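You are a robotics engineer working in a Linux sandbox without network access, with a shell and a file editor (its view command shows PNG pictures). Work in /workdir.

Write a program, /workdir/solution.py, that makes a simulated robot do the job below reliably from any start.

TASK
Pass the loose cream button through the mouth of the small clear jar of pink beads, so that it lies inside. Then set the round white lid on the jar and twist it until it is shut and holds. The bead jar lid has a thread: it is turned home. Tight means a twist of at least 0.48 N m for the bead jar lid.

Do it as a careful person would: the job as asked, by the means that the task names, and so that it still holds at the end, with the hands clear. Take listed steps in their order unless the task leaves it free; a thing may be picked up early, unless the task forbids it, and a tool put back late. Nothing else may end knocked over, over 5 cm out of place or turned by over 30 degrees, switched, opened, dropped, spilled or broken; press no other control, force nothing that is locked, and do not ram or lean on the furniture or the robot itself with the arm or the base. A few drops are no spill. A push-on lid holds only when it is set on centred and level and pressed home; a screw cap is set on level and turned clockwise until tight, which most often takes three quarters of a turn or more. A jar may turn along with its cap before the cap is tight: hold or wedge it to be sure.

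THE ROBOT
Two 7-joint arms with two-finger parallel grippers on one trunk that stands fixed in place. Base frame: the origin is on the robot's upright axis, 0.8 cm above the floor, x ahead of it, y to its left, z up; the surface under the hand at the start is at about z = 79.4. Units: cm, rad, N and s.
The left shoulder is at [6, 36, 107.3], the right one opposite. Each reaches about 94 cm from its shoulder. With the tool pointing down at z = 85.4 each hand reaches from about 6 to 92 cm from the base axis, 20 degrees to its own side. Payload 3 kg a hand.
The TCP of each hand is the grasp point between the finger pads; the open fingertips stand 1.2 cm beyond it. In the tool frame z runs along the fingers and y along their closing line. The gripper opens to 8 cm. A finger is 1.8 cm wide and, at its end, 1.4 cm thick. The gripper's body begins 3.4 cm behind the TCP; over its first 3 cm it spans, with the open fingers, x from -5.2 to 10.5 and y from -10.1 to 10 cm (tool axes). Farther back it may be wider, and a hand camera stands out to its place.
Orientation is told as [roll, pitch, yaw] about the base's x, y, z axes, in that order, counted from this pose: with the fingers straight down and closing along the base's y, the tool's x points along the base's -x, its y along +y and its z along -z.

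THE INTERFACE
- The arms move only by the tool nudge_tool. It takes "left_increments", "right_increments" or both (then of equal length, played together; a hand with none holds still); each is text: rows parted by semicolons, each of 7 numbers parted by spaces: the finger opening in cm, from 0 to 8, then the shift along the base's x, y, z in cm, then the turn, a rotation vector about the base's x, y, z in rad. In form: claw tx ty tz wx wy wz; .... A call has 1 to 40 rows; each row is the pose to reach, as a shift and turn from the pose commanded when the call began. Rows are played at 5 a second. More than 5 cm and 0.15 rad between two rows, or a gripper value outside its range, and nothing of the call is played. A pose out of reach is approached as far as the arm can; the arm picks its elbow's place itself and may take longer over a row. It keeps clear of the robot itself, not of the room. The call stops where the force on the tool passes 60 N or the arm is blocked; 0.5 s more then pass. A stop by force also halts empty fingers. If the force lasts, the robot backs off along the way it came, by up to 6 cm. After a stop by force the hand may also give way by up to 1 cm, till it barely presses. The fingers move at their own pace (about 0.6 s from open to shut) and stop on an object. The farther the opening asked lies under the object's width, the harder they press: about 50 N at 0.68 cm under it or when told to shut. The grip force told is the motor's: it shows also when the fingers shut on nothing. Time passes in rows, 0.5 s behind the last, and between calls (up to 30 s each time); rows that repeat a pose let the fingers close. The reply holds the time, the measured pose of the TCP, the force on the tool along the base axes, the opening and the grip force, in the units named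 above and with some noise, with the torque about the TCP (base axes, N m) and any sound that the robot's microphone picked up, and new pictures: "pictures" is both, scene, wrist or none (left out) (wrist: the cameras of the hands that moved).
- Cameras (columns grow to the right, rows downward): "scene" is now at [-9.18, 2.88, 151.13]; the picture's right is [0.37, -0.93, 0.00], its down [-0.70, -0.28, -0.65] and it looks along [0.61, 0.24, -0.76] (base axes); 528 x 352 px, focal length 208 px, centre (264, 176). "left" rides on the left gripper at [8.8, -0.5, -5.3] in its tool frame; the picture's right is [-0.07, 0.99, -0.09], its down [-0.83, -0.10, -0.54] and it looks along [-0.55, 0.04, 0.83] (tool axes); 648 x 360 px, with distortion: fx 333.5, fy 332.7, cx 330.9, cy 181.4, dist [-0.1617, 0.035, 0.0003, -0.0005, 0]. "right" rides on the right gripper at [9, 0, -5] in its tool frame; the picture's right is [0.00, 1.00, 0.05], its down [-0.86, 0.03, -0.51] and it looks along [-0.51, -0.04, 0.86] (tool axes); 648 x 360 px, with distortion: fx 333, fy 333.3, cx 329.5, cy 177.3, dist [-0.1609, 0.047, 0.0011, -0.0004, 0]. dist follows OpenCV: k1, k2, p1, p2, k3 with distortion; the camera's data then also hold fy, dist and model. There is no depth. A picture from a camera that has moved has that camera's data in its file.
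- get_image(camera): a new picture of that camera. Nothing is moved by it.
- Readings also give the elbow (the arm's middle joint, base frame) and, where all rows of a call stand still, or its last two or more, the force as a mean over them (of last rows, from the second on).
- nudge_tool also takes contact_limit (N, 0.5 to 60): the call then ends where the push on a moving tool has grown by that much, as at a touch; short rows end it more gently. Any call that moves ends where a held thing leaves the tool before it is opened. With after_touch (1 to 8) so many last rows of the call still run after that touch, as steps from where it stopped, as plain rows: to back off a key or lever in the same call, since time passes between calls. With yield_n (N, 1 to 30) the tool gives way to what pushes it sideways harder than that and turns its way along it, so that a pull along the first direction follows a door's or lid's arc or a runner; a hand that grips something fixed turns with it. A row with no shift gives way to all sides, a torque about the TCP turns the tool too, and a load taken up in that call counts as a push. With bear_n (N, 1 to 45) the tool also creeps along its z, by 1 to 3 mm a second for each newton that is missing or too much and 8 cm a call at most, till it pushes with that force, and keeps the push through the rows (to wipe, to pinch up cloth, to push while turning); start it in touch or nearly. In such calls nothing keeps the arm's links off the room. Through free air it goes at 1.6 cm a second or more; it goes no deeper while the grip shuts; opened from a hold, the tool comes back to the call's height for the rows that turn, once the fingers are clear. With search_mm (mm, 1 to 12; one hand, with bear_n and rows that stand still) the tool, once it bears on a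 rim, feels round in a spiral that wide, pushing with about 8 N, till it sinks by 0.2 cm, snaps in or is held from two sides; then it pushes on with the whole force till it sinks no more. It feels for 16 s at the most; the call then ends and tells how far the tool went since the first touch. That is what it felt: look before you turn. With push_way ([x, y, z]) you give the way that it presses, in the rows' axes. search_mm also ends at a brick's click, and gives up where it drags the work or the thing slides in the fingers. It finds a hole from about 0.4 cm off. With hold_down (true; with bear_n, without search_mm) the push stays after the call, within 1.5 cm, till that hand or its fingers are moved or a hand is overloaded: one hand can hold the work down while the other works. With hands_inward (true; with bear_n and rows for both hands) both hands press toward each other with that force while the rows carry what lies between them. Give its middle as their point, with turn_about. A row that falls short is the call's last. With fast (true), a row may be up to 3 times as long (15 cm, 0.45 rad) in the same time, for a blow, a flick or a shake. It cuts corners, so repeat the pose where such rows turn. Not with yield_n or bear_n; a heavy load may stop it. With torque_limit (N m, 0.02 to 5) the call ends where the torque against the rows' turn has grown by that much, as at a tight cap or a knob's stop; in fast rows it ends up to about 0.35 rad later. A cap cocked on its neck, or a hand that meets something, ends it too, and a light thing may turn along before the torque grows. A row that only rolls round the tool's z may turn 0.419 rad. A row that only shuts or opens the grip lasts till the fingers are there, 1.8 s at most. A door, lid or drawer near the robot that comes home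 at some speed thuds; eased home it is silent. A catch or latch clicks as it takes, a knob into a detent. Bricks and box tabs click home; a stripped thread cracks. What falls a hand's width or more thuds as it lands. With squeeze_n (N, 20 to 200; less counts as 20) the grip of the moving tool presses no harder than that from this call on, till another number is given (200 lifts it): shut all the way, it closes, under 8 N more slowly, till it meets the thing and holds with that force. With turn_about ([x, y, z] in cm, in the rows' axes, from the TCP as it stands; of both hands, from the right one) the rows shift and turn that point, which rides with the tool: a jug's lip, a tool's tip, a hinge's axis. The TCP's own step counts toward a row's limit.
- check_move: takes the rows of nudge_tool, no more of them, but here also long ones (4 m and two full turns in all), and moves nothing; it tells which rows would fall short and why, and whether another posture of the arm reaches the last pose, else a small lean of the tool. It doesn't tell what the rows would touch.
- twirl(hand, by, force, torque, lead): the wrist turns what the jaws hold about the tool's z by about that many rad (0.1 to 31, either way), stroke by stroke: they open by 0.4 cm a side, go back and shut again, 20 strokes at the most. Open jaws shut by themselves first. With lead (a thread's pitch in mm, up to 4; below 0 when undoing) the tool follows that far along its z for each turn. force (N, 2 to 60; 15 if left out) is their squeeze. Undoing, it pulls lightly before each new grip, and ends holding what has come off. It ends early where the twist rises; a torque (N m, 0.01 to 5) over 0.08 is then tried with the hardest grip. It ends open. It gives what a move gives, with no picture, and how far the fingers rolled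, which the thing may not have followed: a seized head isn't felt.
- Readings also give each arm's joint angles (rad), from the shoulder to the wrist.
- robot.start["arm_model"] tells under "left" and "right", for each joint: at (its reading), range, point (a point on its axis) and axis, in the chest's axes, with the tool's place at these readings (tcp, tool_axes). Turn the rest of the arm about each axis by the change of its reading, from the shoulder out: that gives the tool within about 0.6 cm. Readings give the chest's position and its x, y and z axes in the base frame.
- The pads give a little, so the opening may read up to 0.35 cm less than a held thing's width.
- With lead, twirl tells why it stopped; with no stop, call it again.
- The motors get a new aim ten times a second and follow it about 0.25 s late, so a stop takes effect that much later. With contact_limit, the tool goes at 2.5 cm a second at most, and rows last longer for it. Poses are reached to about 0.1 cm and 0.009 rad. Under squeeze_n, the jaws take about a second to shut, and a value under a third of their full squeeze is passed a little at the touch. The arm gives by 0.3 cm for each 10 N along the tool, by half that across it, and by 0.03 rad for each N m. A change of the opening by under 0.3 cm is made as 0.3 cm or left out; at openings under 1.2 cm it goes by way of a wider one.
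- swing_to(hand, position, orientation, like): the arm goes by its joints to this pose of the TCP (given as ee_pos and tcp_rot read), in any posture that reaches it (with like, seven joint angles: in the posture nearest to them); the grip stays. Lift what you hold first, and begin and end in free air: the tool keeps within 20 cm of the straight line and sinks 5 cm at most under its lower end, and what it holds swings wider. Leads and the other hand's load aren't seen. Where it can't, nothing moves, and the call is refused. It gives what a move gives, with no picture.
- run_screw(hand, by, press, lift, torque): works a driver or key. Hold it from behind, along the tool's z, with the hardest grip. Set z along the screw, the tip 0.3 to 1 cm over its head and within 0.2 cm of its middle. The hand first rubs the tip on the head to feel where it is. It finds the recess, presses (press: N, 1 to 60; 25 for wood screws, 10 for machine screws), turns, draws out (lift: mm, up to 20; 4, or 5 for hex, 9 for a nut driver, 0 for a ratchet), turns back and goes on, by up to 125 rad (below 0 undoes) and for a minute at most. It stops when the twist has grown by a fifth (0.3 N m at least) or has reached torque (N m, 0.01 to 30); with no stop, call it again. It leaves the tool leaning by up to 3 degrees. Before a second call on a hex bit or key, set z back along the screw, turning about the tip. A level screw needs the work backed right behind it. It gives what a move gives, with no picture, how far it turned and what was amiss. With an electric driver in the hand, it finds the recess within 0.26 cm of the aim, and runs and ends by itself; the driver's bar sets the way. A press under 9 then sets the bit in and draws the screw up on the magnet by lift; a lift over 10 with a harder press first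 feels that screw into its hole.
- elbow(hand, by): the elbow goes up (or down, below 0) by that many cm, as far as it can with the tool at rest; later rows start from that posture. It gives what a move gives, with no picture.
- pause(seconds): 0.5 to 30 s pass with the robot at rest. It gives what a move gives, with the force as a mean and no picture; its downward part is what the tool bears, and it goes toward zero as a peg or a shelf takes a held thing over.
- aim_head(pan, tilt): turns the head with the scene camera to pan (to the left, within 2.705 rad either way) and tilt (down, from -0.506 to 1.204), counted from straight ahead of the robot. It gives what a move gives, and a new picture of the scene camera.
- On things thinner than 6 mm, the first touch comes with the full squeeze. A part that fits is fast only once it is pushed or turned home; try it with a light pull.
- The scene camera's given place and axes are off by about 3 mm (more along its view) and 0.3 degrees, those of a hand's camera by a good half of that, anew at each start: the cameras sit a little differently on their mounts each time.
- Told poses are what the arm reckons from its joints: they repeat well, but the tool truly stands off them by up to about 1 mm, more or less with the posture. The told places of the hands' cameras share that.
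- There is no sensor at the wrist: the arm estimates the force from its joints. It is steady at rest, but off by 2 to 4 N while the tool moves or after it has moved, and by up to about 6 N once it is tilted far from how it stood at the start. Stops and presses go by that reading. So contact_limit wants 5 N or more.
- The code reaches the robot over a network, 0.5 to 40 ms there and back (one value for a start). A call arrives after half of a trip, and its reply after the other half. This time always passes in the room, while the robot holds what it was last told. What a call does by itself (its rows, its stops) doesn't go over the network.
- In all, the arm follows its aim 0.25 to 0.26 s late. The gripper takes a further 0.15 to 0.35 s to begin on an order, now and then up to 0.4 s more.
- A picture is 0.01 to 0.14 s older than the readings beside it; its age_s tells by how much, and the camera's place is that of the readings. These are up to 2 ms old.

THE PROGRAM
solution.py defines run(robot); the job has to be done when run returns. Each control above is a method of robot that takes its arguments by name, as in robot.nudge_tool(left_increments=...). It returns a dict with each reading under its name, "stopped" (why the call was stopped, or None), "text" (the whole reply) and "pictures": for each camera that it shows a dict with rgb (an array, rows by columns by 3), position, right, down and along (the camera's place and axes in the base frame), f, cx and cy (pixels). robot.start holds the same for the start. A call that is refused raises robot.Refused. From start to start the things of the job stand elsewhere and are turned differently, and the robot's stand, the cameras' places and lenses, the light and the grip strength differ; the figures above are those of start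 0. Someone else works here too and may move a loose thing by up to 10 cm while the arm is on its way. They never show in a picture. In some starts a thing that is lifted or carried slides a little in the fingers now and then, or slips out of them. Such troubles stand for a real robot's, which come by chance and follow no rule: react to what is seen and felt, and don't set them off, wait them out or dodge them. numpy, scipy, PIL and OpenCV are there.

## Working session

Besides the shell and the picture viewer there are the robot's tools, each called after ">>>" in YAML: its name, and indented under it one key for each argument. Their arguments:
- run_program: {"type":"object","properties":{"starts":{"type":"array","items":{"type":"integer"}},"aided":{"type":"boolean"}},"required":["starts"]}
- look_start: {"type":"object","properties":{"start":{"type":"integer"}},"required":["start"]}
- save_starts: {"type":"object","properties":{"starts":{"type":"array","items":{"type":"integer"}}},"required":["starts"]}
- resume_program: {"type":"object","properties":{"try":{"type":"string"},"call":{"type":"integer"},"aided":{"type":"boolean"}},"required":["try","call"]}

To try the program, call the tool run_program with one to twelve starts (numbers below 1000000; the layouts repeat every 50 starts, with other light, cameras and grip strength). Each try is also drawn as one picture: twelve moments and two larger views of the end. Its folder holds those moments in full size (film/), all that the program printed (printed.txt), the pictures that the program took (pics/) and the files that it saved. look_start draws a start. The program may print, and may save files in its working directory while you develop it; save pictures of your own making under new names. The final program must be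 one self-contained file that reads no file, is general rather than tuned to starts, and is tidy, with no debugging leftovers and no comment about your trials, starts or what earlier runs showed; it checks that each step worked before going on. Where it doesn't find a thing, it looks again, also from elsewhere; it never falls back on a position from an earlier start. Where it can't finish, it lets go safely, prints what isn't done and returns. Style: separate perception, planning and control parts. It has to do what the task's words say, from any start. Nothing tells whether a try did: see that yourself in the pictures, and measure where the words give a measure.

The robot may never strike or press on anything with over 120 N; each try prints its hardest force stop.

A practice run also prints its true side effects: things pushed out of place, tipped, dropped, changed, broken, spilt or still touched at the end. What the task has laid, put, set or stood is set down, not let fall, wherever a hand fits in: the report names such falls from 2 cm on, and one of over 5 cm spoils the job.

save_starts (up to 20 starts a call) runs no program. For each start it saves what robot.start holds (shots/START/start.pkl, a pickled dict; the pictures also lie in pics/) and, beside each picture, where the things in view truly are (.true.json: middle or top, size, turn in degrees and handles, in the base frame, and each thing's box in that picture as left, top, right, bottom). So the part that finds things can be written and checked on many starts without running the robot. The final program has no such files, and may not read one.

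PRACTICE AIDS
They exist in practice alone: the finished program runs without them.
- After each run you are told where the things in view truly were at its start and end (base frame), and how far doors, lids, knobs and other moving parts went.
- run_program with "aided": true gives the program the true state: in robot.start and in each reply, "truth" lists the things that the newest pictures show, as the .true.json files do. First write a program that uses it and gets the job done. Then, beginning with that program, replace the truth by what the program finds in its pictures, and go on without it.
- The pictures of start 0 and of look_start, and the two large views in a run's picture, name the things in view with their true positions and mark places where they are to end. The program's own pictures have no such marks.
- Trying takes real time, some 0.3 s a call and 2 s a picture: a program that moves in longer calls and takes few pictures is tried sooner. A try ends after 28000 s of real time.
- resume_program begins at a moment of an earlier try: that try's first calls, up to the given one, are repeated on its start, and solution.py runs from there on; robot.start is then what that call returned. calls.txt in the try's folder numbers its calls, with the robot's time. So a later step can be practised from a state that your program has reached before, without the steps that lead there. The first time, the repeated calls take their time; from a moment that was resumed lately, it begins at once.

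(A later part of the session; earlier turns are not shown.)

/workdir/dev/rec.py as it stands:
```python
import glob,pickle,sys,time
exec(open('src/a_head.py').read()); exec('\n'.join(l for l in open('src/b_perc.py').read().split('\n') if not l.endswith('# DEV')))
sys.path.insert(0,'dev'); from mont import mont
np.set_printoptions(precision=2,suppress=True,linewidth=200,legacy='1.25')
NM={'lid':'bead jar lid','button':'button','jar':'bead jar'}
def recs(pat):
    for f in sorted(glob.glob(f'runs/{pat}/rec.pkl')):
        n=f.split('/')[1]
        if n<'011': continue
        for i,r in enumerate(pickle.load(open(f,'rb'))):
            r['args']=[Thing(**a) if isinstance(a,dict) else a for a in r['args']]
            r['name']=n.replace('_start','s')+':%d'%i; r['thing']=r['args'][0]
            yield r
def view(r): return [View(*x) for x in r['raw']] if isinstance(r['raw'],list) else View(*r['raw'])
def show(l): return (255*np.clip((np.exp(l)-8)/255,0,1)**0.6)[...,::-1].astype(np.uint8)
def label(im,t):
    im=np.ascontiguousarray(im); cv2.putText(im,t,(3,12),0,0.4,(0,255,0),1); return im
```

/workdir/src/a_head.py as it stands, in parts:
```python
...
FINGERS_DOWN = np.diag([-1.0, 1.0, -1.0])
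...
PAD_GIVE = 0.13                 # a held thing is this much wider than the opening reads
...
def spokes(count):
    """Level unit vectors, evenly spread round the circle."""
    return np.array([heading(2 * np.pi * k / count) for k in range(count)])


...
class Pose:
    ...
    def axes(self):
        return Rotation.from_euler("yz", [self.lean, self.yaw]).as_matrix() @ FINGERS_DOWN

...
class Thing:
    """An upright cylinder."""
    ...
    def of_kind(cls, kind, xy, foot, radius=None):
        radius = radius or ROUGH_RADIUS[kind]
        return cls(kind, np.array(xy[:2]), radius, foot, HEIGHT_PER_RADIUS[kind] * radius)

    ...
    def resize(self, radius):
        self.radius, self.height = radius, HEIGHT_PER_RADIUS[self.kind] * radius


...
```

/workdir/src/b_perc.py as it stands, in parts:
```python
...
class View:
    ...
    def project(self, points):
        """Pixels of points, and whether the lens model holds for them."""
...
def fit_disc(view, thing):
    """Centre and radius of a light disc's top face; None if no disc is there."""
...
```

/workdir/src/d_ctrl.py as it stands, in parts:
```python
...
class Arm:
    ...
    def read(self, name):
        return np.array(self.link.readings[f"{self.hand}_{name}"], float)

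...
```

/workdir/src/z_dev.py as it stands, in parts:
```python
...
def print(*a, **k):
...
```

>>> run_program:
  starts: [50,11,5,8]
  aided: true

```text
start 50: the program ran to its end; ended at 351 s after 254 calls; force stops 0; side effects: none; picture: runs/028_start50/film.png
truly, at the start (base frame, cm): button middle [60.6, 32.0, 79.6], turned -43.0 degrees; bead jar top [59.5, -2.3, 79.8], turned 10.0 degrees; bead jar middle [59.5, -2.3, 82.9], turned 10.0 degrees; bead jar lid middle [62.2, -15.8, 80.0], turned -39.0 degrees; tumbler middle [44.9, 48.5, 84.2], turned -22.0 degrees; round greeting stamp middle [80.6, -38.3, 80.2], turned 93.0 degrees; stamp positioner lid middle [80.2, -39.9, 80.6], turned to -0.0 degrees (shut 0.0, open 174.0); stamp positioner middle [81.1, -39.9, 80.0], turned -87.0 degrees
truly, at the end (base frame, cm): button middle [60.1, -1.8, 82.8], turned -48.0 degrees; bead jar top [59.8, -2.0, 79.8], turned -15.0 degrees; bead jar middle [59.8, -2.0, 82.9], turned -15.0 degrees; tumbler middle [44.9, 48.5, 84.2], turned -22.0 degrees
truly, parts that move: stamp positioner lid turns from 0 (shut) to 174 (open) degrees: -0 at the start, -0 to -0 on the way, -0 at the end; red ink pad lid turns from 0 (shut) to 118 (open) degrees: -0 at the start, -0 to -0 on the way, -0 at the end; month stamp case spine turns from 0 (shut) to 90 (open) degrees: -0 at the start, -0 to -0 on the way, -0 at the end; month stamp case sleeve turns from 0 (shut) to 5 (open) degrees: 0 at the start, 0 to 0 on the way, 0 at the end; tea stamp case lid turns from 0 (shut) to 90 (open) degrees: -0 at the start, -0 to -0 on the way, -0 at the end; tea stamp case sleeve turns from 0 (shut) to 5 (open) degrees: -0 at the start, -0 to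 -0 on the way, -0 at the end; month stamp case lid turns from 0 (shut) to 90 (open) degrees: -0 at the start, -0 to -0 on the way, -0 at the end; tea stamp case spine turns from 0 (shut) to 90 (open) degrees: -0 at the start, -0 to -0 on the way, -0 at the end
The lid is tightened with 0.82 N m.
The job is done.

start 11: the program ran to its end; ended at 2229 s after 2576 calls; force stops 0; side effects: none; picture: runs/028_start11/film.png
truly, at the start (base frame, cm): button middle [64.2, 22.8, 75.1], turned -63.0 degrees; bead jar top [52.9, 6.4, 75.3], turned 118.0 degrees; bead jar middle [52.9, 6.4, 78.1], turned 118.0 degrees; bead jar lid middle [65.7, -11.8, 75.5], turned -143.0 degrees; tumbler middle [59.3, 39.7, 79.6], turned -106.0 degrees; round greeting stamp middle [82.6, -32.3, 75.6], turned 94.0 degrees; stamp positioner lid middle [82.4, -33.8, 76.0], turned to -0.0 degrees (shut 0.0, open 174.0); stamp positioner middle [83.1, -33.7, 75.4], turned -86.0 degrees; month stamp case spine middle [93.9, 1.5, 76.2], turned to -0.0 degrees (shut 0.0, open 90.0)
truly, at the end (base frame, cm): button middle [56.3, 4.0, 78.0], turned -3.0 degrees; bead jar top [56.2, 4.0, 75.3], turned 118.0 degrees; bead jar middle [56.2, 4.0, 78.1], turned 118.0 degrees
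truly, parts that move: stamp positioner lid turns from 0 (shut) to 174 (open) degrees: -0 at the start, -0 to -0 on the way, -0 at the end; month stamp case spine turns from 0 (shut) to 90 (open) degrees: -0 at the start, -0 to -0 on the way, -0 at the end; tea stamp case lid turns from 0 (shut) to 90 (open) degrees: -0 at the start, -0 to -0 on the way, -0 at the end; tea stamp case sleeve turns from 0 (shut) to 5 (open) degrees: -0 at the start, -0 to -0 on the way, -0 at the end; tea stamp case spine turns from 0 (shut) to 90 (open) degrees: -0 at the start, -0 to -0 on the way, -0 at the end; garden stamp case spine turns from 0 (shut) to 90 (open) degrees: 90 at the start, 90 to 90 on the way, 90 at the end; red ink pad lid turns from 0 (shut) to 118 (open) degrees: -0 at the start, -0 to -0 on the way, -0 at the end; month stamp case lid turns from 0 (shut) to 90 (open) degrees: -0 at the start, -0 to -0 on the way, -0 at the end
   !! inject carry lid 2
Setback in setting the lid on the jar: injected: the held thing left the tool
Setback in setting the lid on the jar: the lid does not go over the jar's neck
Setback in setting the lid on the jar: the lid does not go over the jar's neck
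Setback in setting the lid on the jar: the lid does not go over the jar's neck
Setback in setting the lid on the jar: the lid does not go over the jar's neck
Setback in setting the lid on the jar: the lid does not go over the jar's neck
Setback in setting the lid on the jar: the lid does not go over the jar's neck
Setback in setting the lid on the jar: the lid does not go over the jar's neck
Not done: setting the lid on the jar, turning the lid home, tightening the lid

start 5: the program ran to its end; ended at 1014 s after 1023 calls; force stops 0; side effects: none; picture: runs/028_start5/film.png
truly, at the start (base frame, cm): button middle [54.4, -5.5, 81.5], turned -23.0 degrees; bead jar top [46.7, -10.3, 81.8], turned -97.0 degrees; bead jar middle [46.7, -10.3, 84.8], turned -97.0 degrees; bead jar lid middle [50.2, -23.5, 82.0], turned -52.0 degrees; tumbler middle [57.0, 14.0, 86.1], turned 17.0 degrees; stamp positioner lid middle [68.0, -49.6, 82.6], turned to -0.0 degrees (shut 0.0, open 174.0); round greeting stamp middle [68.5, -48.1, 82.1], turned 85.0 degrees; stamp positioner middle [68.8, -49.7, 81.9], turned -95.0 degrees
truly, at the end (base frame, cm): button middle [47.3, -10.5, 84.5], turned -63.0 degrees; bead jar top [47.8, -10.5, 81.8], turned -118.0 degrees; bead jar middle [47.8, -10.5, 84.8], turned -118.0 degrees; red ink pad lid middle [56.4, -65.7, 82.9], turned to -0.0 degrees (shut 0.0, open 118.0)
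truly, parts that move: stamp positioner lid turns from 0 (shut) to 174 (open) degrees: -0 at the start, -0 to -0 on the way, -0 at the end; red ink pad lid turns from 0 (shut) to 118 (open) degrees: -0 at the start, -0 to -0 on the way, -0 at the end; blue ink pad lid turns from 0 (shut) to 118 (open) degrees: -0 at the start, -0 to -0 on the way, -0 at the end; garden stamp case spine turns from 0 (shut) to 90 (open) degrees: 90 at the start, 90 to 90 on the way, 90 at the end; month stamp case spine turns from 0 (shut) to 90 (open) degrees: -0 at the start, -0 to -0 on the way, -0 at the end; tea stamp case lid turns from 0 (shut) to 90 (open) degrees: -0 at the start, -0 to -0 on the way, -0 at the end; tea stamp case sleeve turns from 0 (shut) to 5 (open) degrees: -0 at the start, -0 to -0 on the way, -0 at the end; tea stamp case spine turns from 0 (shut) to 90 (open) degrees: -0 at the start, -0 to -0 on the way, -0 at the end
   !! 88.0 ['stopped in row 6 (right hand): the held thing left the tool; the commanded pose is now the measured one']
Setback in putting the button into the jar: stopped in row 6 (right hand): the held thing left the tool; the commanded pose is now the measured one
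   !! inject carry lid 3
Setback in setting the lid on the jar: injected: the held thing left the tool
Setback in setting the lid on the jar: the lid does not go over the jar's neck
Setback in setting the lid on the jar: the lid does not go over the jar's neck
The lid is tightened with 0.95 N m.
The job is done.

start 8: the program ran to its end; ended at 355 s after 272 calls; force stops 0; side effects: none; picture: runs/028_start8/film.png
truly, at the start (base frame, cm): button middle [61.4, 1.5, 80.7], turned 64.0 degrees; bead jar top [42.3, -5.1, 80.9], turned 10.0 degrees; bead jar middle [42.3, -5.1, 84.0], turned 10.0 degrees; bead jar lid middle [58.9, -13.1, 81.1], turned -43.0 degrees; tumbler middle [56.4, 19.5, 85.2], turned 160.0 degrees; round greeting stamp middle [78.9, -37.2, 81.3], turned 96.0 degrees; stamp positioner lid middle [78.7, -38.8, 81.7], turned to -0.0 degrees (shut 0.0, open 174.0); tea stamp case sleeve middle [87.6, 24.5, 82.7], turned to -0.0 degrees (shut 0.0, open 5.0); stamp positioner middle [79.5, -38.7, 81.1], turned -84.0 degrees; tea stamp case lid middle [87.6, 24.0, 82.5], turned to -0.0 degrees (shut 0.0, open 90.0); grid paper pad middle [80.9, 8.6, 80.9], turned -84.0 degrees; tea stamp case middle [87.6, 24.4, 81.5], turned -84.0 degrees; tea stamp case spine middle [86.9, 31.5, 81.9], turned to -0.0 degrees (shut 0.0, open 90.0); December stamp middle [86.4, 8.0, 81.6], turned -125.0 degrees; sailboat stamp middle [88.4, 6.7, 82.2], turned 55.0 degrees; gift tag stamp middle [91.2, 10.1, 81.6], turned -125.0 degrees
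truly, at the end (base frame, cm): button middle [43.5, -5.6, 83.8], turned 120.0 degrees; bead jar top [42.5, -5.0, 80.9], turned -1.0 degrees; bead jar middle [42.5, -5.0, 84.0], turned -1.0 degrees
truly, parts that move: stamp positioner lid turns from 0 (shut) to 174 (open) degrees: -0 at the start, -0 to -0 on the way, -0 at the end; tea stamp case sleeve turns from 0 (shut) to 5 (open) degrees: -0 at the start, -0 to -0 on the way, -0 at the end; tea stamp case lid turns from 0 (shut) to 90 (open) degrees: -0 at the start, -0 to -0 on the way, -0 at the end; tea stamp case spine turns from 0 (shut) to 90 (open) degrees: -0 at the start, -0 to -0 on the way, -0 at the end; red ink pad lid turns from 0 (shut) to 118 (open) degrees: -0 at the start, -0 to -0 on the way, -0 at the end; month stamp case spine turns from 0 (shut) to 90 (open) degrees: -0 at the start, -0 to -0 on the way, -0 at the end; month stamp case lid turns from 0 (shut) to 90 (open) degrees: -0 at the start, -0 to -0 on the way, -0 at the end
   !! inject offset 1
The lid is tightened with 0.79 N m.
The job is done.
```

```bash
cd /workdir && for s in 11 5 8; do echo == $s; sed -n '/ok: putting/,/ok: setting/p' runs/028_start$s/dev.txt | grep -E "touch|Setb|locate|below" | cut -c1-130 | awk 'NR<=14 || /Setb|locate|below/' | head -26; done; python - <<'E'
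exec(open('dev/rec.py').read())
ims=[]
for s in (11,5):
    k=0
    for r in recs(f'028_start{s}'):
        if r['f']=='shows_in_place' and (r['thing'].kind=='lid' or r['raw'][3]>4):
            ims.append(label(r['raw'][0]['rgb'][...,::-1],r['name'])); k+=1
            if k==3: break
cv2.imwrite('dev/a.png',np.vstack([np.hstack(ims[:3]),np.hstack(ims[3:6])]))
E
```

```text
== 11
   locate lid err [-0.07  0.04] dia 5.11 [5.1, 5.1, 1.2] z 74.92 76.14 [74.9, 76.1] [-0.33  0.29]
   locate jar err [-0.04 -0.08] dia 5.11 [5.1, 5.0, 6.4] z 74.92 81.36 [74.9, 81.3] [-0.33  0.29]
Setback in setting the lid on the jar: injected: the held thing left the tool
   locate lid err [-0.03  0.  ] dia 5.12 [5.1, 5.1, 1.2] z 74.92 76.09 [74.9, 76.1] [-0.14 -0.08]
   locate jar err [-0.   -0.08] dia 5.07 [5.1, 5.0, 6.4] z 74.92 81.3 [74.9, 81.3] [-0.14 -0.08]
   touch [0. 0.] [ 0.06 -0.01  0.03] [-1.4 -1.7 -0.7]
   touch [-0.05  0.1 ] [-0.05  0.07  0.05] [-1.   0.5 -2.2]
   touch [ 0.05 -0.1 ] [ 0.11 -0.04  0.03] [ 0.3  1.1 -0.5]
   touch [-0.11  0.  ] [-0.08 -0.05  0.03] [-0.9  0.2 -1.6]
   touch [-0.06 -0.1 ] [ 0.   -0.11  0.04] [-0.7  0.2 -1.9]
   touch [0.06 0.1 ] [0.08 0.06 0.06] [ 0.5 -0.2 -1.5]
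   touch [0.11 0.  ] [ 0.14 -0.01  0.06] [-0.5 -0.7 -0.6]
   touch [0.   0.19] [0.02 0.15 0.05] [-0.4 -0.4 -0.5]
   touch [-0.   -0.19] [ 0.05 -0.21  0.04] [ 0.8  0.4 -1.1]
Setback in setting the lid on the jar: the lid does not go over the jar's neck
   locate lid err [ 0.02 -0.05] dia 5.12 [5.1, 5.1, 1.2] z 74.92 76.08 [74.9, 76.1] [-0.14 -0.08]
   locate jar err [-0.02 -0.1 ] dia 5.04 [5.1, 5.0, 6.4] z 74.92 81.27 [74.9, 81.3] [-0.14 -0.08]
Setback in setting the lid on the jar: the lid does not go over the jar's neck
   locate lid err [-0.06 -0.05] dia 5.13 [5.1, 5.1, 1.2] z 74.92 76.08 [74.9, 76.1] [-0.14 -0.08]
   locate jar err [0.02 0.03] dia 5.09 [5.1, 5.0, 6.4] z 74.92 81.33 [74.9, 81.3] [-0.14 -0.08]
Setback in setting the lid on the jar: the lid does not go over the jar's neck
   locate lid err [0.03 0.02] dia 5.12 [5.1, 5.1, 1.2] z 74.92 76.09 [74.9, 76.1] [-0.14 -0.08]
   locate jar err [0.03 0.01] dia 5.13 [5.1, 5.0, 6.4] z 74.92 81.38 [74.9, 81.3] [-0.14 -0.08]
Setback in setting the lid on the jar: the lid does not go over the jar's neck
   locate lid err [ 0.06 -0.03] dia 5.12 [5.1, 5.1, 1.2] z 74.92 76.1 [74.9, 76.1] [-0.14 -0.08]
   locate jar err [-0.  -0.1] dia 5.13 [5.1, 5.0, 6.4] z 74.92 81.38 [74.9, 81.3] [-0.14 -0.08]
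== 5
   locate lid err [-0.07  0.06] dia 5.49 [5.5, 5.5, 1.3] z 81.45 82.66 [81.3, 82.6] [-0.01  0.08]
   locate jar err [-0.05  0.06] dia 5.54 [5.5, 5.5, 7.0] z 81.45 88.43 [81.3, 88.3] [-0.01  0.08]
Setback in setting the lid on the jar: injected: the held thing left the tool
   locate lid err [-0.02  0.03] dia 5.47 [5.5, 5.5, 1.3] z 81.45 82.72 [81.3, 82.6] [-0.01  0.08]
   locate jar err [-0.07  0.09] dia 5.52 [5.5, 5.5, 7.0] z 81.45 88.4 [81.3, 88.3] [-0.01  0.08]
   touch [0. 0.] [0.08 0.02 0.09] [0.6 0.  3.1]
   touch [-0.05  0.1 ] [0.02 0.14 0.1 ] [0.5 1.6 1.1]
   touch [ 0.05 -0.1 ] [ 0.05 -0.05  0.1 ] [0.3 1.2 1.1]
   touch [-0.11  0.  ] [-0.1  -0.05  0.08] [1.9 1.2 4.2]
   touch [-0.06 -0.1 ] [ 0.05 -0.09  0.08] [1.3 3.7 2.6]
   touch [0.06 0.1 ] [0.11 0.11 0.08] [1.6 1.3 2.1]
   touch [0.11 0.  ] [ 0.12 -0.01  0.11] [0.7 0.7 0. ]
   touch [0.   0.19] [0.09 0.22 0.1 ] [0.1 1.5 1. ]
   touch [-0.   -0.19] [ 0.04 -0.11  0.09] [ 1.8 -2.   2.3]
Setback in setting the lid on the jar: the lid does not go over the jar's neck
   locate lid err [-0.03  0.07] dia 5.47 [5.5, 5.5, 1.3] z 81.45 82.72 [81.3, 82.6] [-0.01  0.08]
   locate jar err [-0.05  0.02] dia 5.55 [5.5, 5.5, 7.0] z 81.45 88.44 [81.3, 88.3] [-0.01  0.08]
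Setback in setting the lid on the jar: the lid does not go over the jar's neck
   locate lid err [-0.1   0.02] dia 5.47 [5.5, 5.5, 1.3] z 81.45 82.72 [81.3, 82.6] [-0.01  0.08]
   locate jar err [-0.07 -0.  ] dia 5.54 [5.5, 5.5, 7.0] z 81.45 88.43 [81.3, 88.3] [-0.01  0.08]
   lid below rim 0.67 0.242
== 8
   locate lid err [0.   0.06] dia 5.5 [5.5, 5.5, 1.3] z 80.56 81.77 [80.5, 81.8] [-0.25  0.14]
   locate jar err [ 0.04 -0.01] dia 5.55 [5.5, 5.5, 7.0] z 80.56 87.55 [80.5, 87.5] [-0.25  0.14]
   touch [0. 0.] [0.03 0.09 0.06] [-0.8  1.1  0.3]
   touch [-0.05  0.1 ] [-0.09  0.13  0.04] [-0.4  0.3  0.7]
   touch [ 0.05 -0.1 ] [ 0.1  -0.01  0.04] [ 1.   0.7 -2.1]
   touch [-0.11  0.  ] [-0.13 -0.03 -0.58] [ 0.4  1.2 -0.8]
   lid below rim 0.69 0.248
```

View /workdir/dev/a.png

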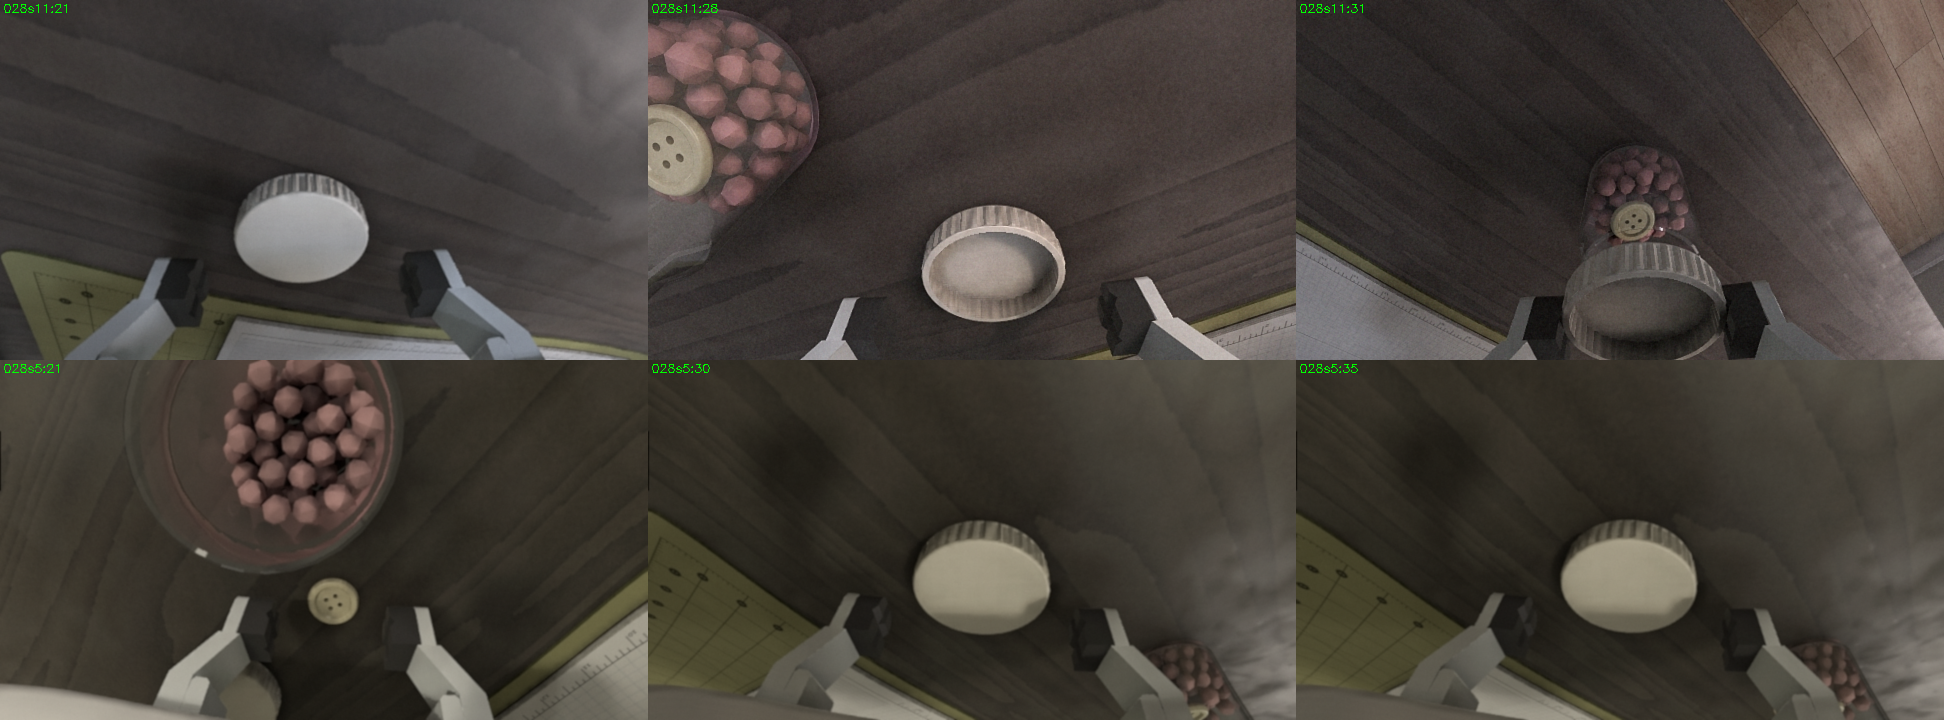

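```bash
cd /workdir; sed -n '/ok: putting/,/ok: setting/p' runs/028_start5/dev.txt | grep -E "touch|Setb|grasp" | sed -E 's/ +/ /g; s/ touch \[[^]]*\] //; s/\] \[.*/]/' | tr '\n' ' '; echo; sed -n '/ok: putting/,/ok: setting/p' runs/028_start5/dev.txt | grep shift | head -3; python - <<'E'
exec(open('dev/rec.py').read())
L=[r for r in recs('028_start5') if r['f']=='shows_in_place' and r['thing'].kind=='jar' and r['raw'][3]>4]
print(len(L))
ims=[label(cv2.resize(L[i]['raw'][0]['rgb'][100:,180:480,::-1],None,fx=1.6,fy=1.6),L[i]['name']) for i in (0,1,31,62)]
cv2.imwrite('dev/a.png',np.hstack(ims))
E
```

```text
 grasp right 1.9 0.8 0.0 Setback in setting the lid on the jar: injected: the held thing left the tool  grasp right 1.9 0.81 0.0 [0.08 0.02 0.09] [0.02 0.14 0.1 ] [ 0.05 -0.05 0.1 ] [-0.1 -0.05 0.08] [ 0.05 -0.09 0.08] [0.11 0.11 0.08] [ 0.12 -0.01 0.11] [0.09 0.22 0.1 ] [ 0.04 -0.11 0.09] [-0.18 0.12 0.11] [-0.1 -0.06 0.11] [0.25 0.01 0.1 ] [ 0.22 -0.06 0.1 ] [-0.06 0.22 0.09] [ 0.13 -0.12 0.1 ] [-0.18 0.04 0.13] [-0.03 -0.13 0.12] [0.15 0.2 0.07] [ 0.3 -0.01 0.08] [-0.14 0.21 0.07] [0.06 0.37 0.06] [-0.11 -0.16 0.07] [0.05 0.35 0.06] [ 0.03 -0.33 0.05] [0.32 0.19 0.05] [ 0.12 -0.25 0.07] [ 0.26 -0.15 0.07] [-0.3 0.07 0.09] [-0.25 -0.05 0.07] [0.36 0.1 0.07] [ 0.28 -0.12 0.05] Setback in setting the lid on the jar: the lid does not go over the jar's neck  grasp right 1.87 0.97 0.0 [ 0.09 -0.02 -0.04] [ 0.02 0.11 -0.04] [ 0.13 -0.08 -0.07] [-0.07 0.04 -0.04] [-0.06 -0.11 -0.04] [ 0.06 0.16 -0.02] [ 0.07 0.02 -0.03] [-0.04 0.19 -0.05] [ 0.07 -0.15 -0.05] [-0.17 0.11 -0.04] [-0.12 -0.07 -0.05] [ 0.22 0.15 -0.03] [ 0.21 -0.08 -0.04] [-0.03 0.24 -0.01] [ 0.1 -0.15 -0.04] [-0.18 0.04 -0.02] [-0.11 -0.17 -0.04] [ 0.15 0.2 -0.04] [ 0.25 -0.03 -0.05] [-0.2 0.23 -0.03] [-0.01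 0.27 -0.04] [-0.21 -0.14 -0.04] [ 0.06 0.34 -0.05] [-0.02 -0.26 -0.04] [ 0.3 0.22 -0.05] [ 0.09 -0.26 -0.03] [ 0.27 -0.12 -0.04] [-0.24 0.08 -0.04] [-0.19 -0.01 -0.01] [ 0.34 0.11 -0.02] [ 0.32 -0.06 -0.03] Setback in setting the lid on the jar: the lid does not go over the jar's neck  grasp right 1.87 0.98 0.0 [-0.01 0.01 -0.6 ] 
   shift jar ['0.213', '0.037', '0.190'] [ 0.   -0.02  0.8 ]
   shift jar ['0.215', '0.038', '0.205'] [-0.02  0.    0.81]
   shift jar ['0.217', '0.039', '0.204'] [-0.03  0.    0.77]
63
```

View /workdir/dev/a.png

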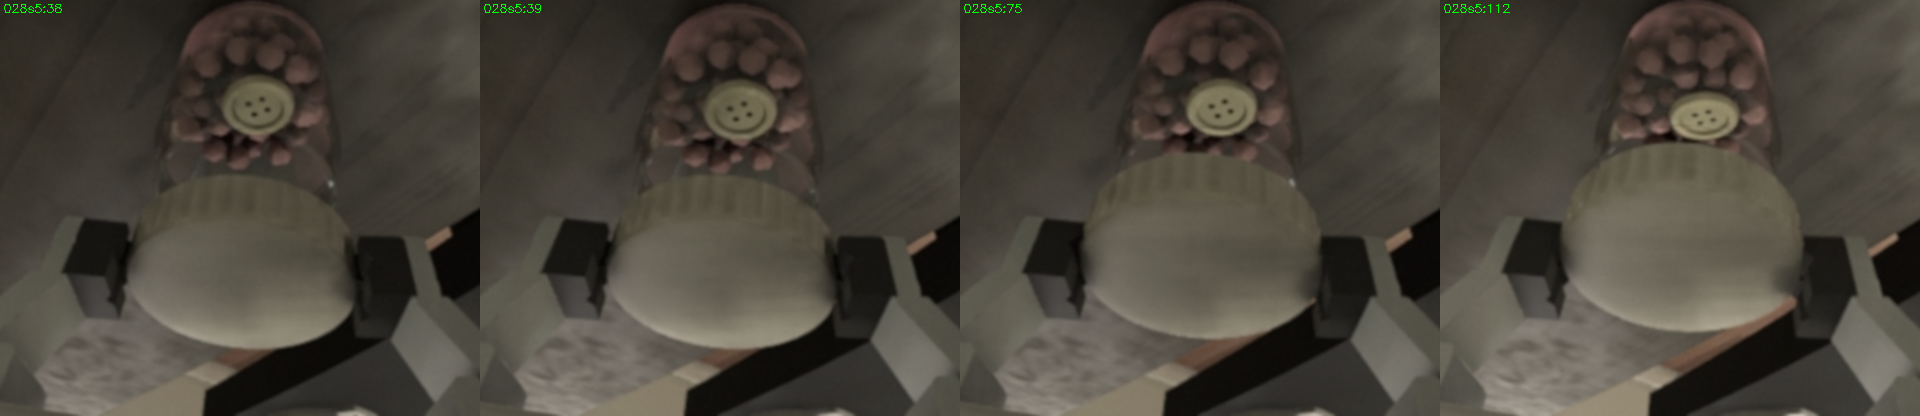

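```bash
cd /workdir && cat dev/held.py | head -30; cat > dev/t11.py <<'E'
exec(open('dev/rec.py').read())
out={}
for r in recs(sys.argv[1]):
    if r['f'] not in('fit_outline','shows_in_place') or r['thing'].kind!='jar' or not 4.5<r['raw'][3]<5.8: continue
    k=r['name'].split(':')[0]
    if k=='028s11': continue
    v=view(r); pic,tcp,ax,gap=r['raw']
    # put the view into the frame of a hand that points straight down at the origin
    R=FINGERS_DOWN@ax.T
    v.eye=R@(v.eye-tcp); v.axes=v.axes@R.T
    rad=(gap+PAD_GIVE)/2
    lid=Thing.of_kind('lid',(0,0),-0.3-0.46*rad,rad)
    d=fit_disc(v,lid)
    out.setdefault(k,[]).append(r['f'][0].upper()+(' none' if d is None else ' %.2f %.2f r%.3f'%(*d[0],d[1]/rad)))
for k,v in out.items(): print(k,' | '.join(x for i,x in enumerate(v) if x[0]=='F' or v[i-1][0]=='F' or v[i-2][0]=='F' or i==len(v)-1 or v[i+1][0]=='F'))
E
python dev/t11.py '02*'
```

```text
import re,sys,glob,numpy as np
from scipy.spatial.transform import Rotation as R
np.set_printoptions(precision=2,suppress=True,linewidth=250)
for f in sorted(glob.glob(f'runs/{sys.argv[1]}/log.txt')):
    out={'lid':[],'button':[]}
    for l in open(f):
        p=l.split(None,5)
        if p[2]!='nudge': continue
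        ar=re.findall(r'\[([-\d\. e]*)\]',l)
        row=np.array(ar[0].split(),float); pos=np.array(ar[1].split(),float); rot=np.array(ar[2].split(),float)
        gap=float(re.search(r'\] ([\d\.]+) \[',l).group(1))
        m=re.search(r'\[\[.*?\]\]',l)
        if not m or row[0]!=0 or gap<1: continue
        T=eval(m.group(0))
        if len(T)<3: continue
        k='lid' if gap>4 else 'button'; c=np.array(T[0] if k=='lid' else T[1])
        if k=='lid' and 'bear' in l: break
        v=(c-pos)@(R.from_euler('xyz',rot).as_matrix()@np.diag([-1,1,-1]))
        out[k].append('%.1f/%.1f'%(v[0],v[2]))
    print(f.split('/')[1],'B',*out['button'][:9],'| L',*out['lid'][:8])
021s2 F none | S none
021s3 F none | S none
021s4 F none | S none
021s6 F none | S none
022s1 F none | S none
022s13 F none | S none
022s14 F none | S none
022s17 F none | S none
022s30 F none | S none
022s53 F none | S none
023s103 F none | S none
023s14 F none | S none
023s19 F none | S none
023s20 F none | S none
023s25 F none | S none
023s27 F none | S none
023s33 F none | S none
023s7 F none | S none
026s11 F none | F none | S none | F none | S none | F none | S none | F none | S none | F none | S none | F none | S none | F none | S none
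026s12 F none | S none
026s5 F none
026s8 F none | S none
026s9 F none | S none
028s5 F none | F none | S none | S none | S none | F none | S none | S none | S none | F none | S none
028s50 F none | S none
028s8 F none | S none | S none | S none
```

```bash
cd /workdir && python dev/held.py '02[368]*' 2>&1 | cut -c1-200; python - <<'E'
exec(open('dev/rec.py').read())
L=[r for r in recs('028_start5') if r['f'] in('fit_outline',) and r['thing'].kind=='jar' and 6>r['raw'][3]>4.5]
S=[r for r in recs('028_start5') if r['f']=='shows_in_place' and r['thing'].kind=='jar' and r['raw'][3]>4]
O=[r for r in recs('023_start[23]*') if r['f'] in('shows_in_place',) and r['thing'].kind=='jar' and 6>r['raw'][3]>4.5]
ims=[]
for r in [L[0],L[1],S[0],S[30],L[2],S[31],L[3],S[62]]+O[:4]:
    v=view(r); pic,tcp,ax,gap=r['raw']; rad=(gap+PAD_GIVE)/2
    im=cv2.resize(show(v.image),None,fx=1.6,fy=1.6)
    for z in (0.3,0.3+0.46*rad):
        p,_=v.project(tcp+(spokes(40)*rad+(0,0,z))@ax.T)
        for q in p: cv2.circle(im,tuple(int(x) for x in (q+.5)*1.6),1,(0,0,255) if z<.5 else (255,0,0),-1)
    ims.append(label(im[230:,300:780],r['name']+' '+r['f'][:5]))
cv2.imwrite('dev/a.png',np.vstack([np.hstack(ims[i:i+4]) for i in (0,4,8)]))
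E
```

```text
023_start103 B 0.1/1.2 -5.7/9.9 0.0/1.2 0.1/1.1 0.1/1.2 0.1/1.2 0.1/1.2 0.1/1.2 0.1/1.2 | L -0.0/0.9 -0.0/0.9 -0.1/0.9 -0.0/1.0 -0.1/1.0 -0.0/1.0 -0.1/1.0 -0.0/1.0
023_start14 B 0.1/1.1 0.0/1.1 0.1/1.2 0.1/1.1 0.1/1.2 0.1/1.1 0.0/1.2 | L 0.1/0.9 -0.0/1.0 -0.0/1.0 0.0/1.0 -0.0/1.0 -0.0/1.0 -0.0/1.0 -0.0/1.0
023_start19 B -0.0/1.1 -0.0/1.2 -0.1/1.2 -0.1/1.1 -0.1/1.1 -0.1/1.2 -0.1/1.2 -0.1/1.2 | L 0.1/1.0 0.0/0.9 0.0/1.0 0.0/0.9 0.1/0.9 0.0/0.9 0.0/0.9 0.1/0.9
023_start20 B -0.6/1.2 -0.6/1.2 -0.5/1.3 -0.5/1.3 -0.6/1.2 -0.5/1.2 -0.5/1.4 -0.5/1.3 | L 0.0/1.0 0.0/0.9 0.1/0.9 0.1/0.9 0.1/0.9 0.0/0.9 0.0/1.0 0.1/0.9
023_start25 B -0.0/1.2 -0.0/1.2 -0.0/1.2 -0.0/1.2 -0.0/1.2 -0.0/1.2 -0.0/1.2 -0.1/1.2 -0.0/5.9 | L 0.0/1.0 -0.1/1.0 0.0/1.0 0.0/1.0 0.0/1.0 0.0/1.0 -0.0/1.0 -0.0/1.0
023_start27 B 0.0/1.1 -0.0/1.2 0.0/1.2 -0.0/1.2 -0.1/1.2 -0.0/1.2 -0.1/1.2 -0.0/1.1 0.0/1.2 | L 0.0/1.0 -0.0/0.9 0.0/1.0 -0.0/0.9 0.0/0.9 -0.0/0.9 -0.0/0.9 0.0/0.9
023_start33 B -0.0/1.1 -0.0/1.0 -0.0/1.1 -0.0/1.1 -0.0/1.1 0.0/1.1 0.0/1.1 -0.0/1.1 -0.0/1.1 | L -0.0/0.9 0.0/0.9 -0.0/0.9 -0.0/0.9 -0.0/0.9 0.0/0.9 -0.0/1.0 0.0/1.0
023_start7 B 0.0/1.2 0.1/1.1 0.1/1.2 0.1/1.1 0.1/1.2 0.1/1.1 0.1/1.1 0.0/1.2 | L 0.0/0.9 -0.1/0.9 -0.0/1.0 -0.0/0.8 -0.0/0.9 -0.0/0.9 -0.2/0.9
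026_start11 B -0.1/1.1 -0.1/1.1 -0.1/1.2 -0.1/1.2 -0.1/1.2 -0.0/1.2 -0.1/1.2 -0.1/1.1 -0.0/1.2 | L -0.1/0.9 -0.1/0.9 -0.1/1.0 -0.0/0.9 0.0/1.0 -0.0/1.0 -0.0/0.9 -0.0/1.0
026_start12 B 0.1/1.2 -0.0/1.2 0.1/1.2 0.2/1.2 0.1/1.2 0.2/1.2 0.1/1.2 0.2/1.2 | L 0.0/1.0 -0.0/1.0 0.0/0.9 -0.1/0.9 -0.0/0.9 -0.0/0.9 -0.1/0.9 -0.0/1.0
026_start5 B -0.1/1.2 -0.2/1.2 -0.2/1.1 -0.2/1.1 -0.2/1.2 -0.2/1.2 | L 0.1/0.9 0.1/0.9 0.1/0.9 0.2/1.0 0.1/0.9
026_start50 B | L
026_start8 B -0.1/1.1 -0.1/1.1 -0.0/1.1 0.0/1.1 -0.0/1.1 0.0/1.1 0.1/1.1 -0.0/1.1 -0.1/1.1 | L -0.1/1.0 -0.0/0.9 -0.0/0.9 -0.0/0.9 0.0/1.0 -0.0/1.0
026_start9 B -0.1/1.2 -0.1/1.2 -0.1/1.2 -0.1/1.2 -0.1/1.2 -0.1/1.2 -0.1/1.2 | L -0.1/1.1 -0.0/1.0 -0.1/1.0 -0.1/1.1 -0.1/1.0 -0.0/1.1 -0.0/1.0 -0.0/1.0
028_start11 B 0.0/1.1 -0.1/1.2 -0.1/1.2 -0.0/1.2 -0.0/1.2 -0.0/1.2 -0.1/1.1 | L 0.1/0.9 -0.0/1.0 -0.0/0.9 -0.0/0.9 -0.0/0.9 -0.0/0.9 -0.0/0.9 -0.0/0.9
028_start5 B -0.1/1.2 -0.1/1.1 -7.1/10.1 -0.8/1.3 -0.8/1.3 -0.7/1.2 -0.8/1.3 -0.7/1.3 -0.7/1.3 | L -0.0/1.0 0.0/1.0 -0.0/1.1 0.1/1.0 0.1/0.9 0.1/0.9 0.1/0.9 0.0/0.9
028_start50 B -0.0/1.2 -0.0/1.2 -0.0/1.2 0.0/1.2 0.0/1.2 0.0/1.1 -0.0/1.1 0.0/1.2 0.0/1.2 | L -0.1/0.9 -0.0/0.9 -0.1/0.9 -0.1/0.9 -0.1/0.9 -0.1/0.9 0.0/0.9
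028_start8 B -0.1/1.2 -0.0/1.1 0.0/1.1 -0.0/1.2 -0.0/1.2 0.0/1.2 0.0/1.2 0.0/1.1 -0.0/1.2 | L 0.0/0.9 -0.0/0.9 0.0/0.9 0.0/0.9 -0.0/0.9 0.0/0.9 0.0/0.9 0.0/0.9
```

View /workdir/dev/a.png

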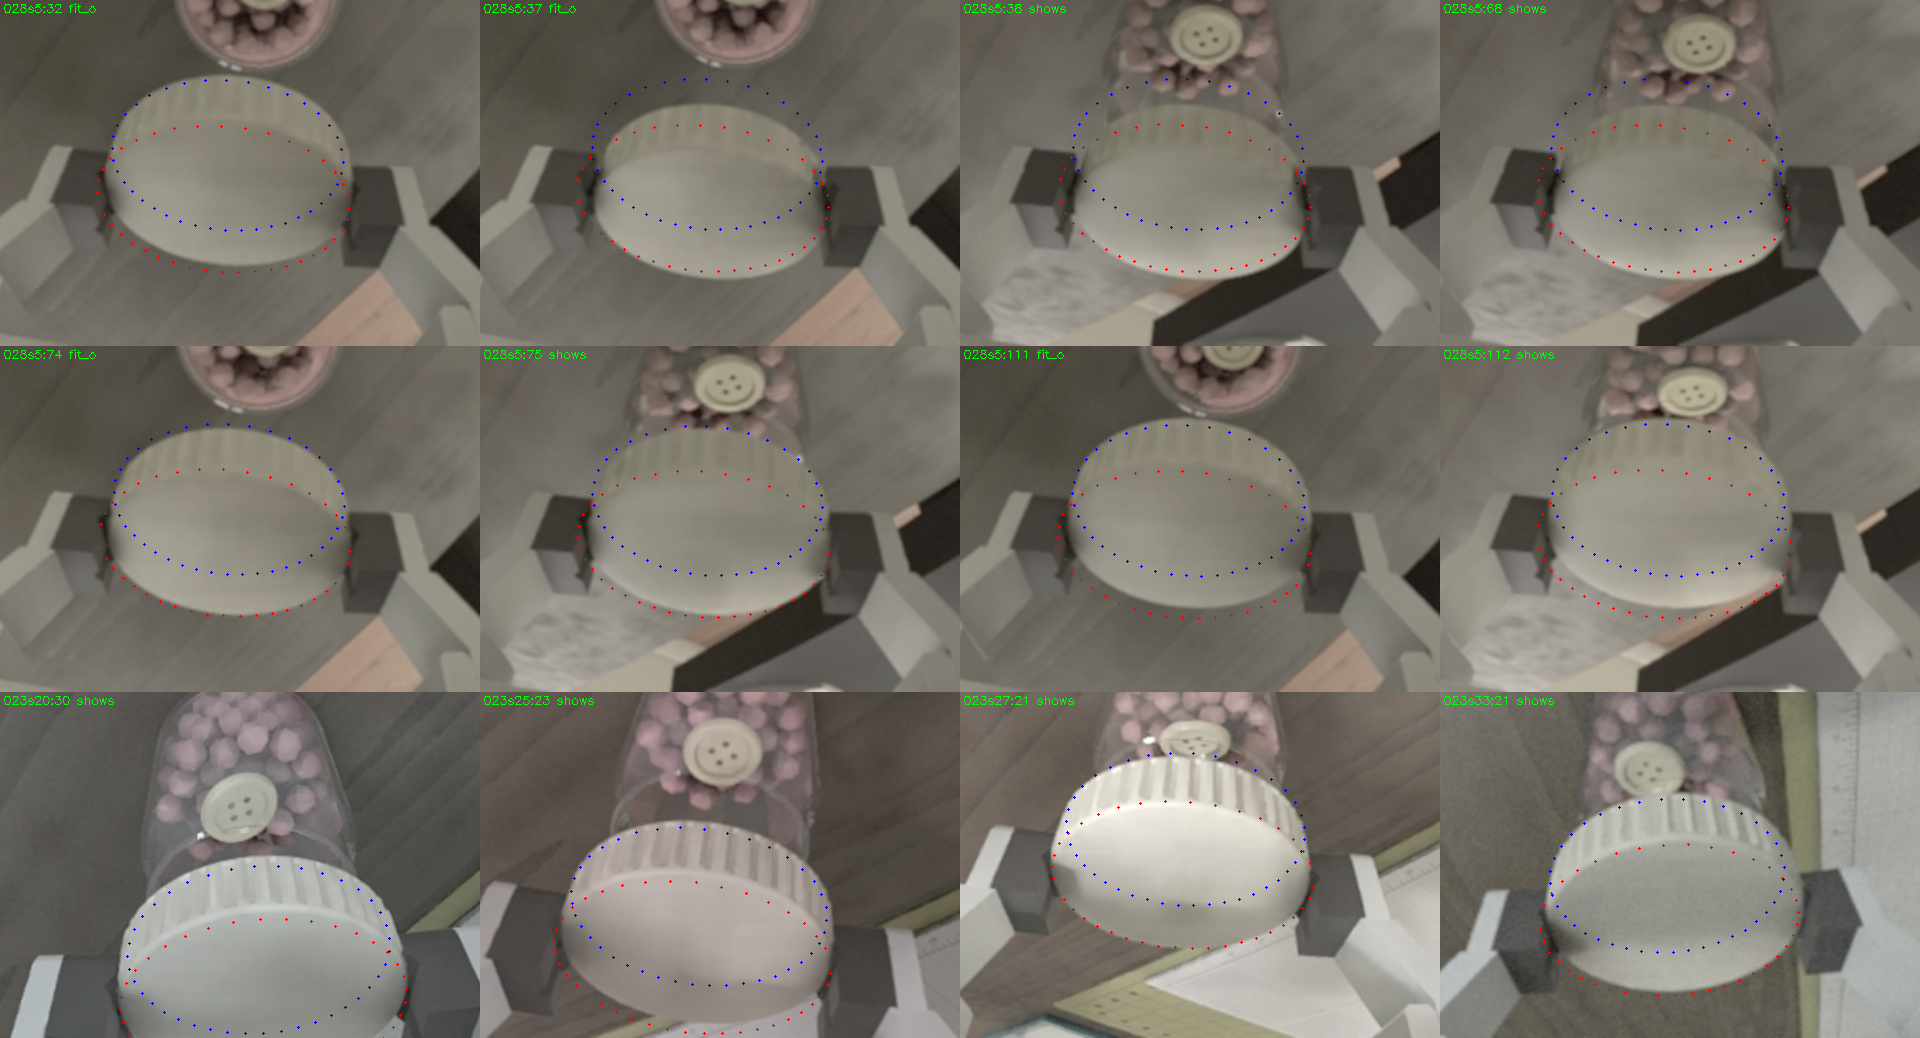

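```bash
cd /workdir && python - <<'E'
import re,numpy as np
from scipy.spatial.transform import Rotation as R
n=0
for l in open('runs/028_start5/log.txt'):
    p=l.split(None,5)
    if p[2]!='nudge': continue
    ar=re.findall(r'\[([-\d\. e]*)\]',l)
    row=np.array(ar[0].split(),float); pos=np.array(ar[1].split(),float); rot=np.array(ar[2].split(),float)
    gap=float(re.search(r'\] ([\d\.]+) \[',l).group(1))
    m=re.search(r'\[\[.*?\]\]',l)
    if not m or row[0]!=0 or gap<4: n=0; continue
    n+=1
    if n>8 or float(p[1])>850: continue
    c=np.array(eval(m.group(0))[0])
    v=(c-pos)@(R.from_euler('xyz',rot).as_matrix()@np.diag([-1,1,-1]))
    print(p[0],p[1],p[4],row[1:].round(2),'gap',gap,'in hand',v.round(2))
E
```

```text
131 160.3 3 [0. 0. 0. 0. 0. 0.] gap 5.41 in hand [-0.04 -0.06  0.95]
134 164.9 20 [-5.75 17.7   9.52 -0.54  0.05  1.3 ] gap 5.37 in hand [ 0.05 -0.01  0.95]
135 165.6 1 [ 0.05 -0.01  0.02 -0.01 -0.   -0.  ] gap 5.37 in hand [-0.01 -0.06  1.06]
138 169.6 7 [ 2.25 -4.42 -0.36  0.43  0.27  0.  ] gap 5.37 in hand [ 0.1  -0.03  1.02]
139 170.7 1 [-0.09  0.02 -0.99  0.    0.    0.  ] gap 5.37 in hand [ 0.13 -0.02  0.94]
141 173.7 3 [0. 0. 0. 0. 0. 0.] gap 5.37 in hand [ 0.05 -0.06  0.94]
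142 174.8 3 [0. 0. 0. 0. 0. 0.] gap 5.37 in hand [ 0.05 -0.06  0.94]
143 178.4 15 [  3.6  -13.3    1.01  -0.    -0.    -1.33] gap 5.37 in hand [ 0.   -0.04  0.94]
144 182.9 20 [-0.01 -0.   -2.96  0.    0.   -0.  ] gap 5.37 in hand [ 0.   -0.07  0.97]
145 187.4 20 [-0.01 -0.03 -2.95  0.    0.   -0.  ] gap 5.37 in hand [-0.02 -0.02  0.97]
146 191.9 20 [-0.04  0.02 -3.01 -0.   -0.    0.  ] gap 5.37 in hand [-0.04 -0.06  1.02]
147 192.9 2 [ 0.    0.01 -0.26 -0.   -0.    0.  ] gap 5.37 in hand [ 0.02 -0.08  0.97]
163 215.7 3 [0. 0. 0. 0. 0. 0.] gap 5.39 in hand [-0.01 -0.04  1.02]
166 220.3 20 [-5.51 17.43  9.45 -0.54  0.06  1.29] gap 5.37 in hand [-0.86 -0.02  1.03]
167 221.0 1 [-0.07 -0.03  0.01  0.   -0.    0.  ] gap 5.37 in hand [-0.86 -0.02  1.09]
170 224.7 6 [ 2.34 -4.51 -0.32  0.42  0.27 -0.  ] gap 5.37 in hand [-0.79  0.05  1.09]
171 225.7 1 [-0.01  0.02 -1.02  0.    0.01  0.01] gap 5.37 in hand [-0.75  0.02  1.02]
174 229.3 17 [ 0.01 -0.01 -2.42  0.   -0.01 -0.  ] gap 5.37 in hand [-0.81 -0.02  1.08]
177 231.1 1 [ 0.   0.   0.8 -0.   0.   0. ] gap 5.37 in hand [-0.77  0.02  1.01]
182 233.9 1 [-0.05  0.12  0.   -0.01 -0.   -0.  ] gap 5.37 in hand [-0.78  0.03  1.08]
518 511.3 3 [0. 0. 0. 0. 0. 0.] gap 5.42 in hand [ 0.04 -0.07  0.99]
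521 515.7 19 [-5.920e+00  1.661e+01  9.440e+00 -5.300e-01  1.000e-02  1.140e+00] gap 5.37 in hand [-0.13 -0.09  1.01]
524 519.6 7 [ 2.32 -4.53 -0.25  0.43  0.27  0.  ] gap 5.37 in hand [-0.03 -0.05  0.94]
525 520.5 1 [-0.02 -0.02 -1.06 -0.01  0.   -0.  ] gap 5.37 in hand [-0.05  0.01  0.94]
528 522.3 1 [ 0.02 -0.04  0.    0.01 -0.   -0.  ] gap 5.37 in hand [-0.05  0.01  0.95]
529 525.1 17 [ 0.01 -0.03 -2.44 -0.   -0.01  0.01] gap 5.37 in hand [-0.11 -0.02  0.94]
532 526.9 1 [ 0.   0.   0.8 -0.   0.  -0. ] gap 5.37 in hand [-0.1  -0.08  1.02]
537 529.7 1 [-0.09  0.14  0.    0.    0.    0.  ] gap 5.37 in hand [-0.09 -0.06  1.02]
867 801.9 3 [0. 0. 0. 0. 0. 0.] gap 5.41 in hand [-0.02 -0.06  1.07]
870 806.2 19 [-5.79 16.11  9.36 -0.53 -0.    1.12] gap 5.41 in hand [ 0.07 -0.05  1.17]
873 808.4 3 [ 0.89  0.43  0.05 -0.01 -0.    0.  ] gap 5.41 in hand [ 0.04 -0.05  1.08]
876 812.3 7 [ 2.19 -4.52 -0.22  0.43  0.27  0.  ] gap 5.41 in hand [0.06 0.04 1.12]
877 813.3 1 [-0.07  0.04 -1.07 -0.    0.    0.  ] gap 5.41 in hand [ 0.09 -0.02  1.14]
880 815.0 1 [ 0.05 -0.06  0.    0.01 -0.01 -0.01] gap 5.41 in hand [0.04 0.   1.06]
881 815.8 1 [ 0.04  0.07  0.   -0.    0.    0.  ] gap 5.41 in hand [ 0.04 -0.    1.05]
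882 816.5 1 [ 0.04 -0.02  0.01 -0.    0.    0.  ] gap 5.41 in hand [0.02 0.03 1.16]
905 845.7 3 [0. 0. 0. 0. 0. 0.] gap 5.39 in hand [ 0.1  -0.07  1.05]
```

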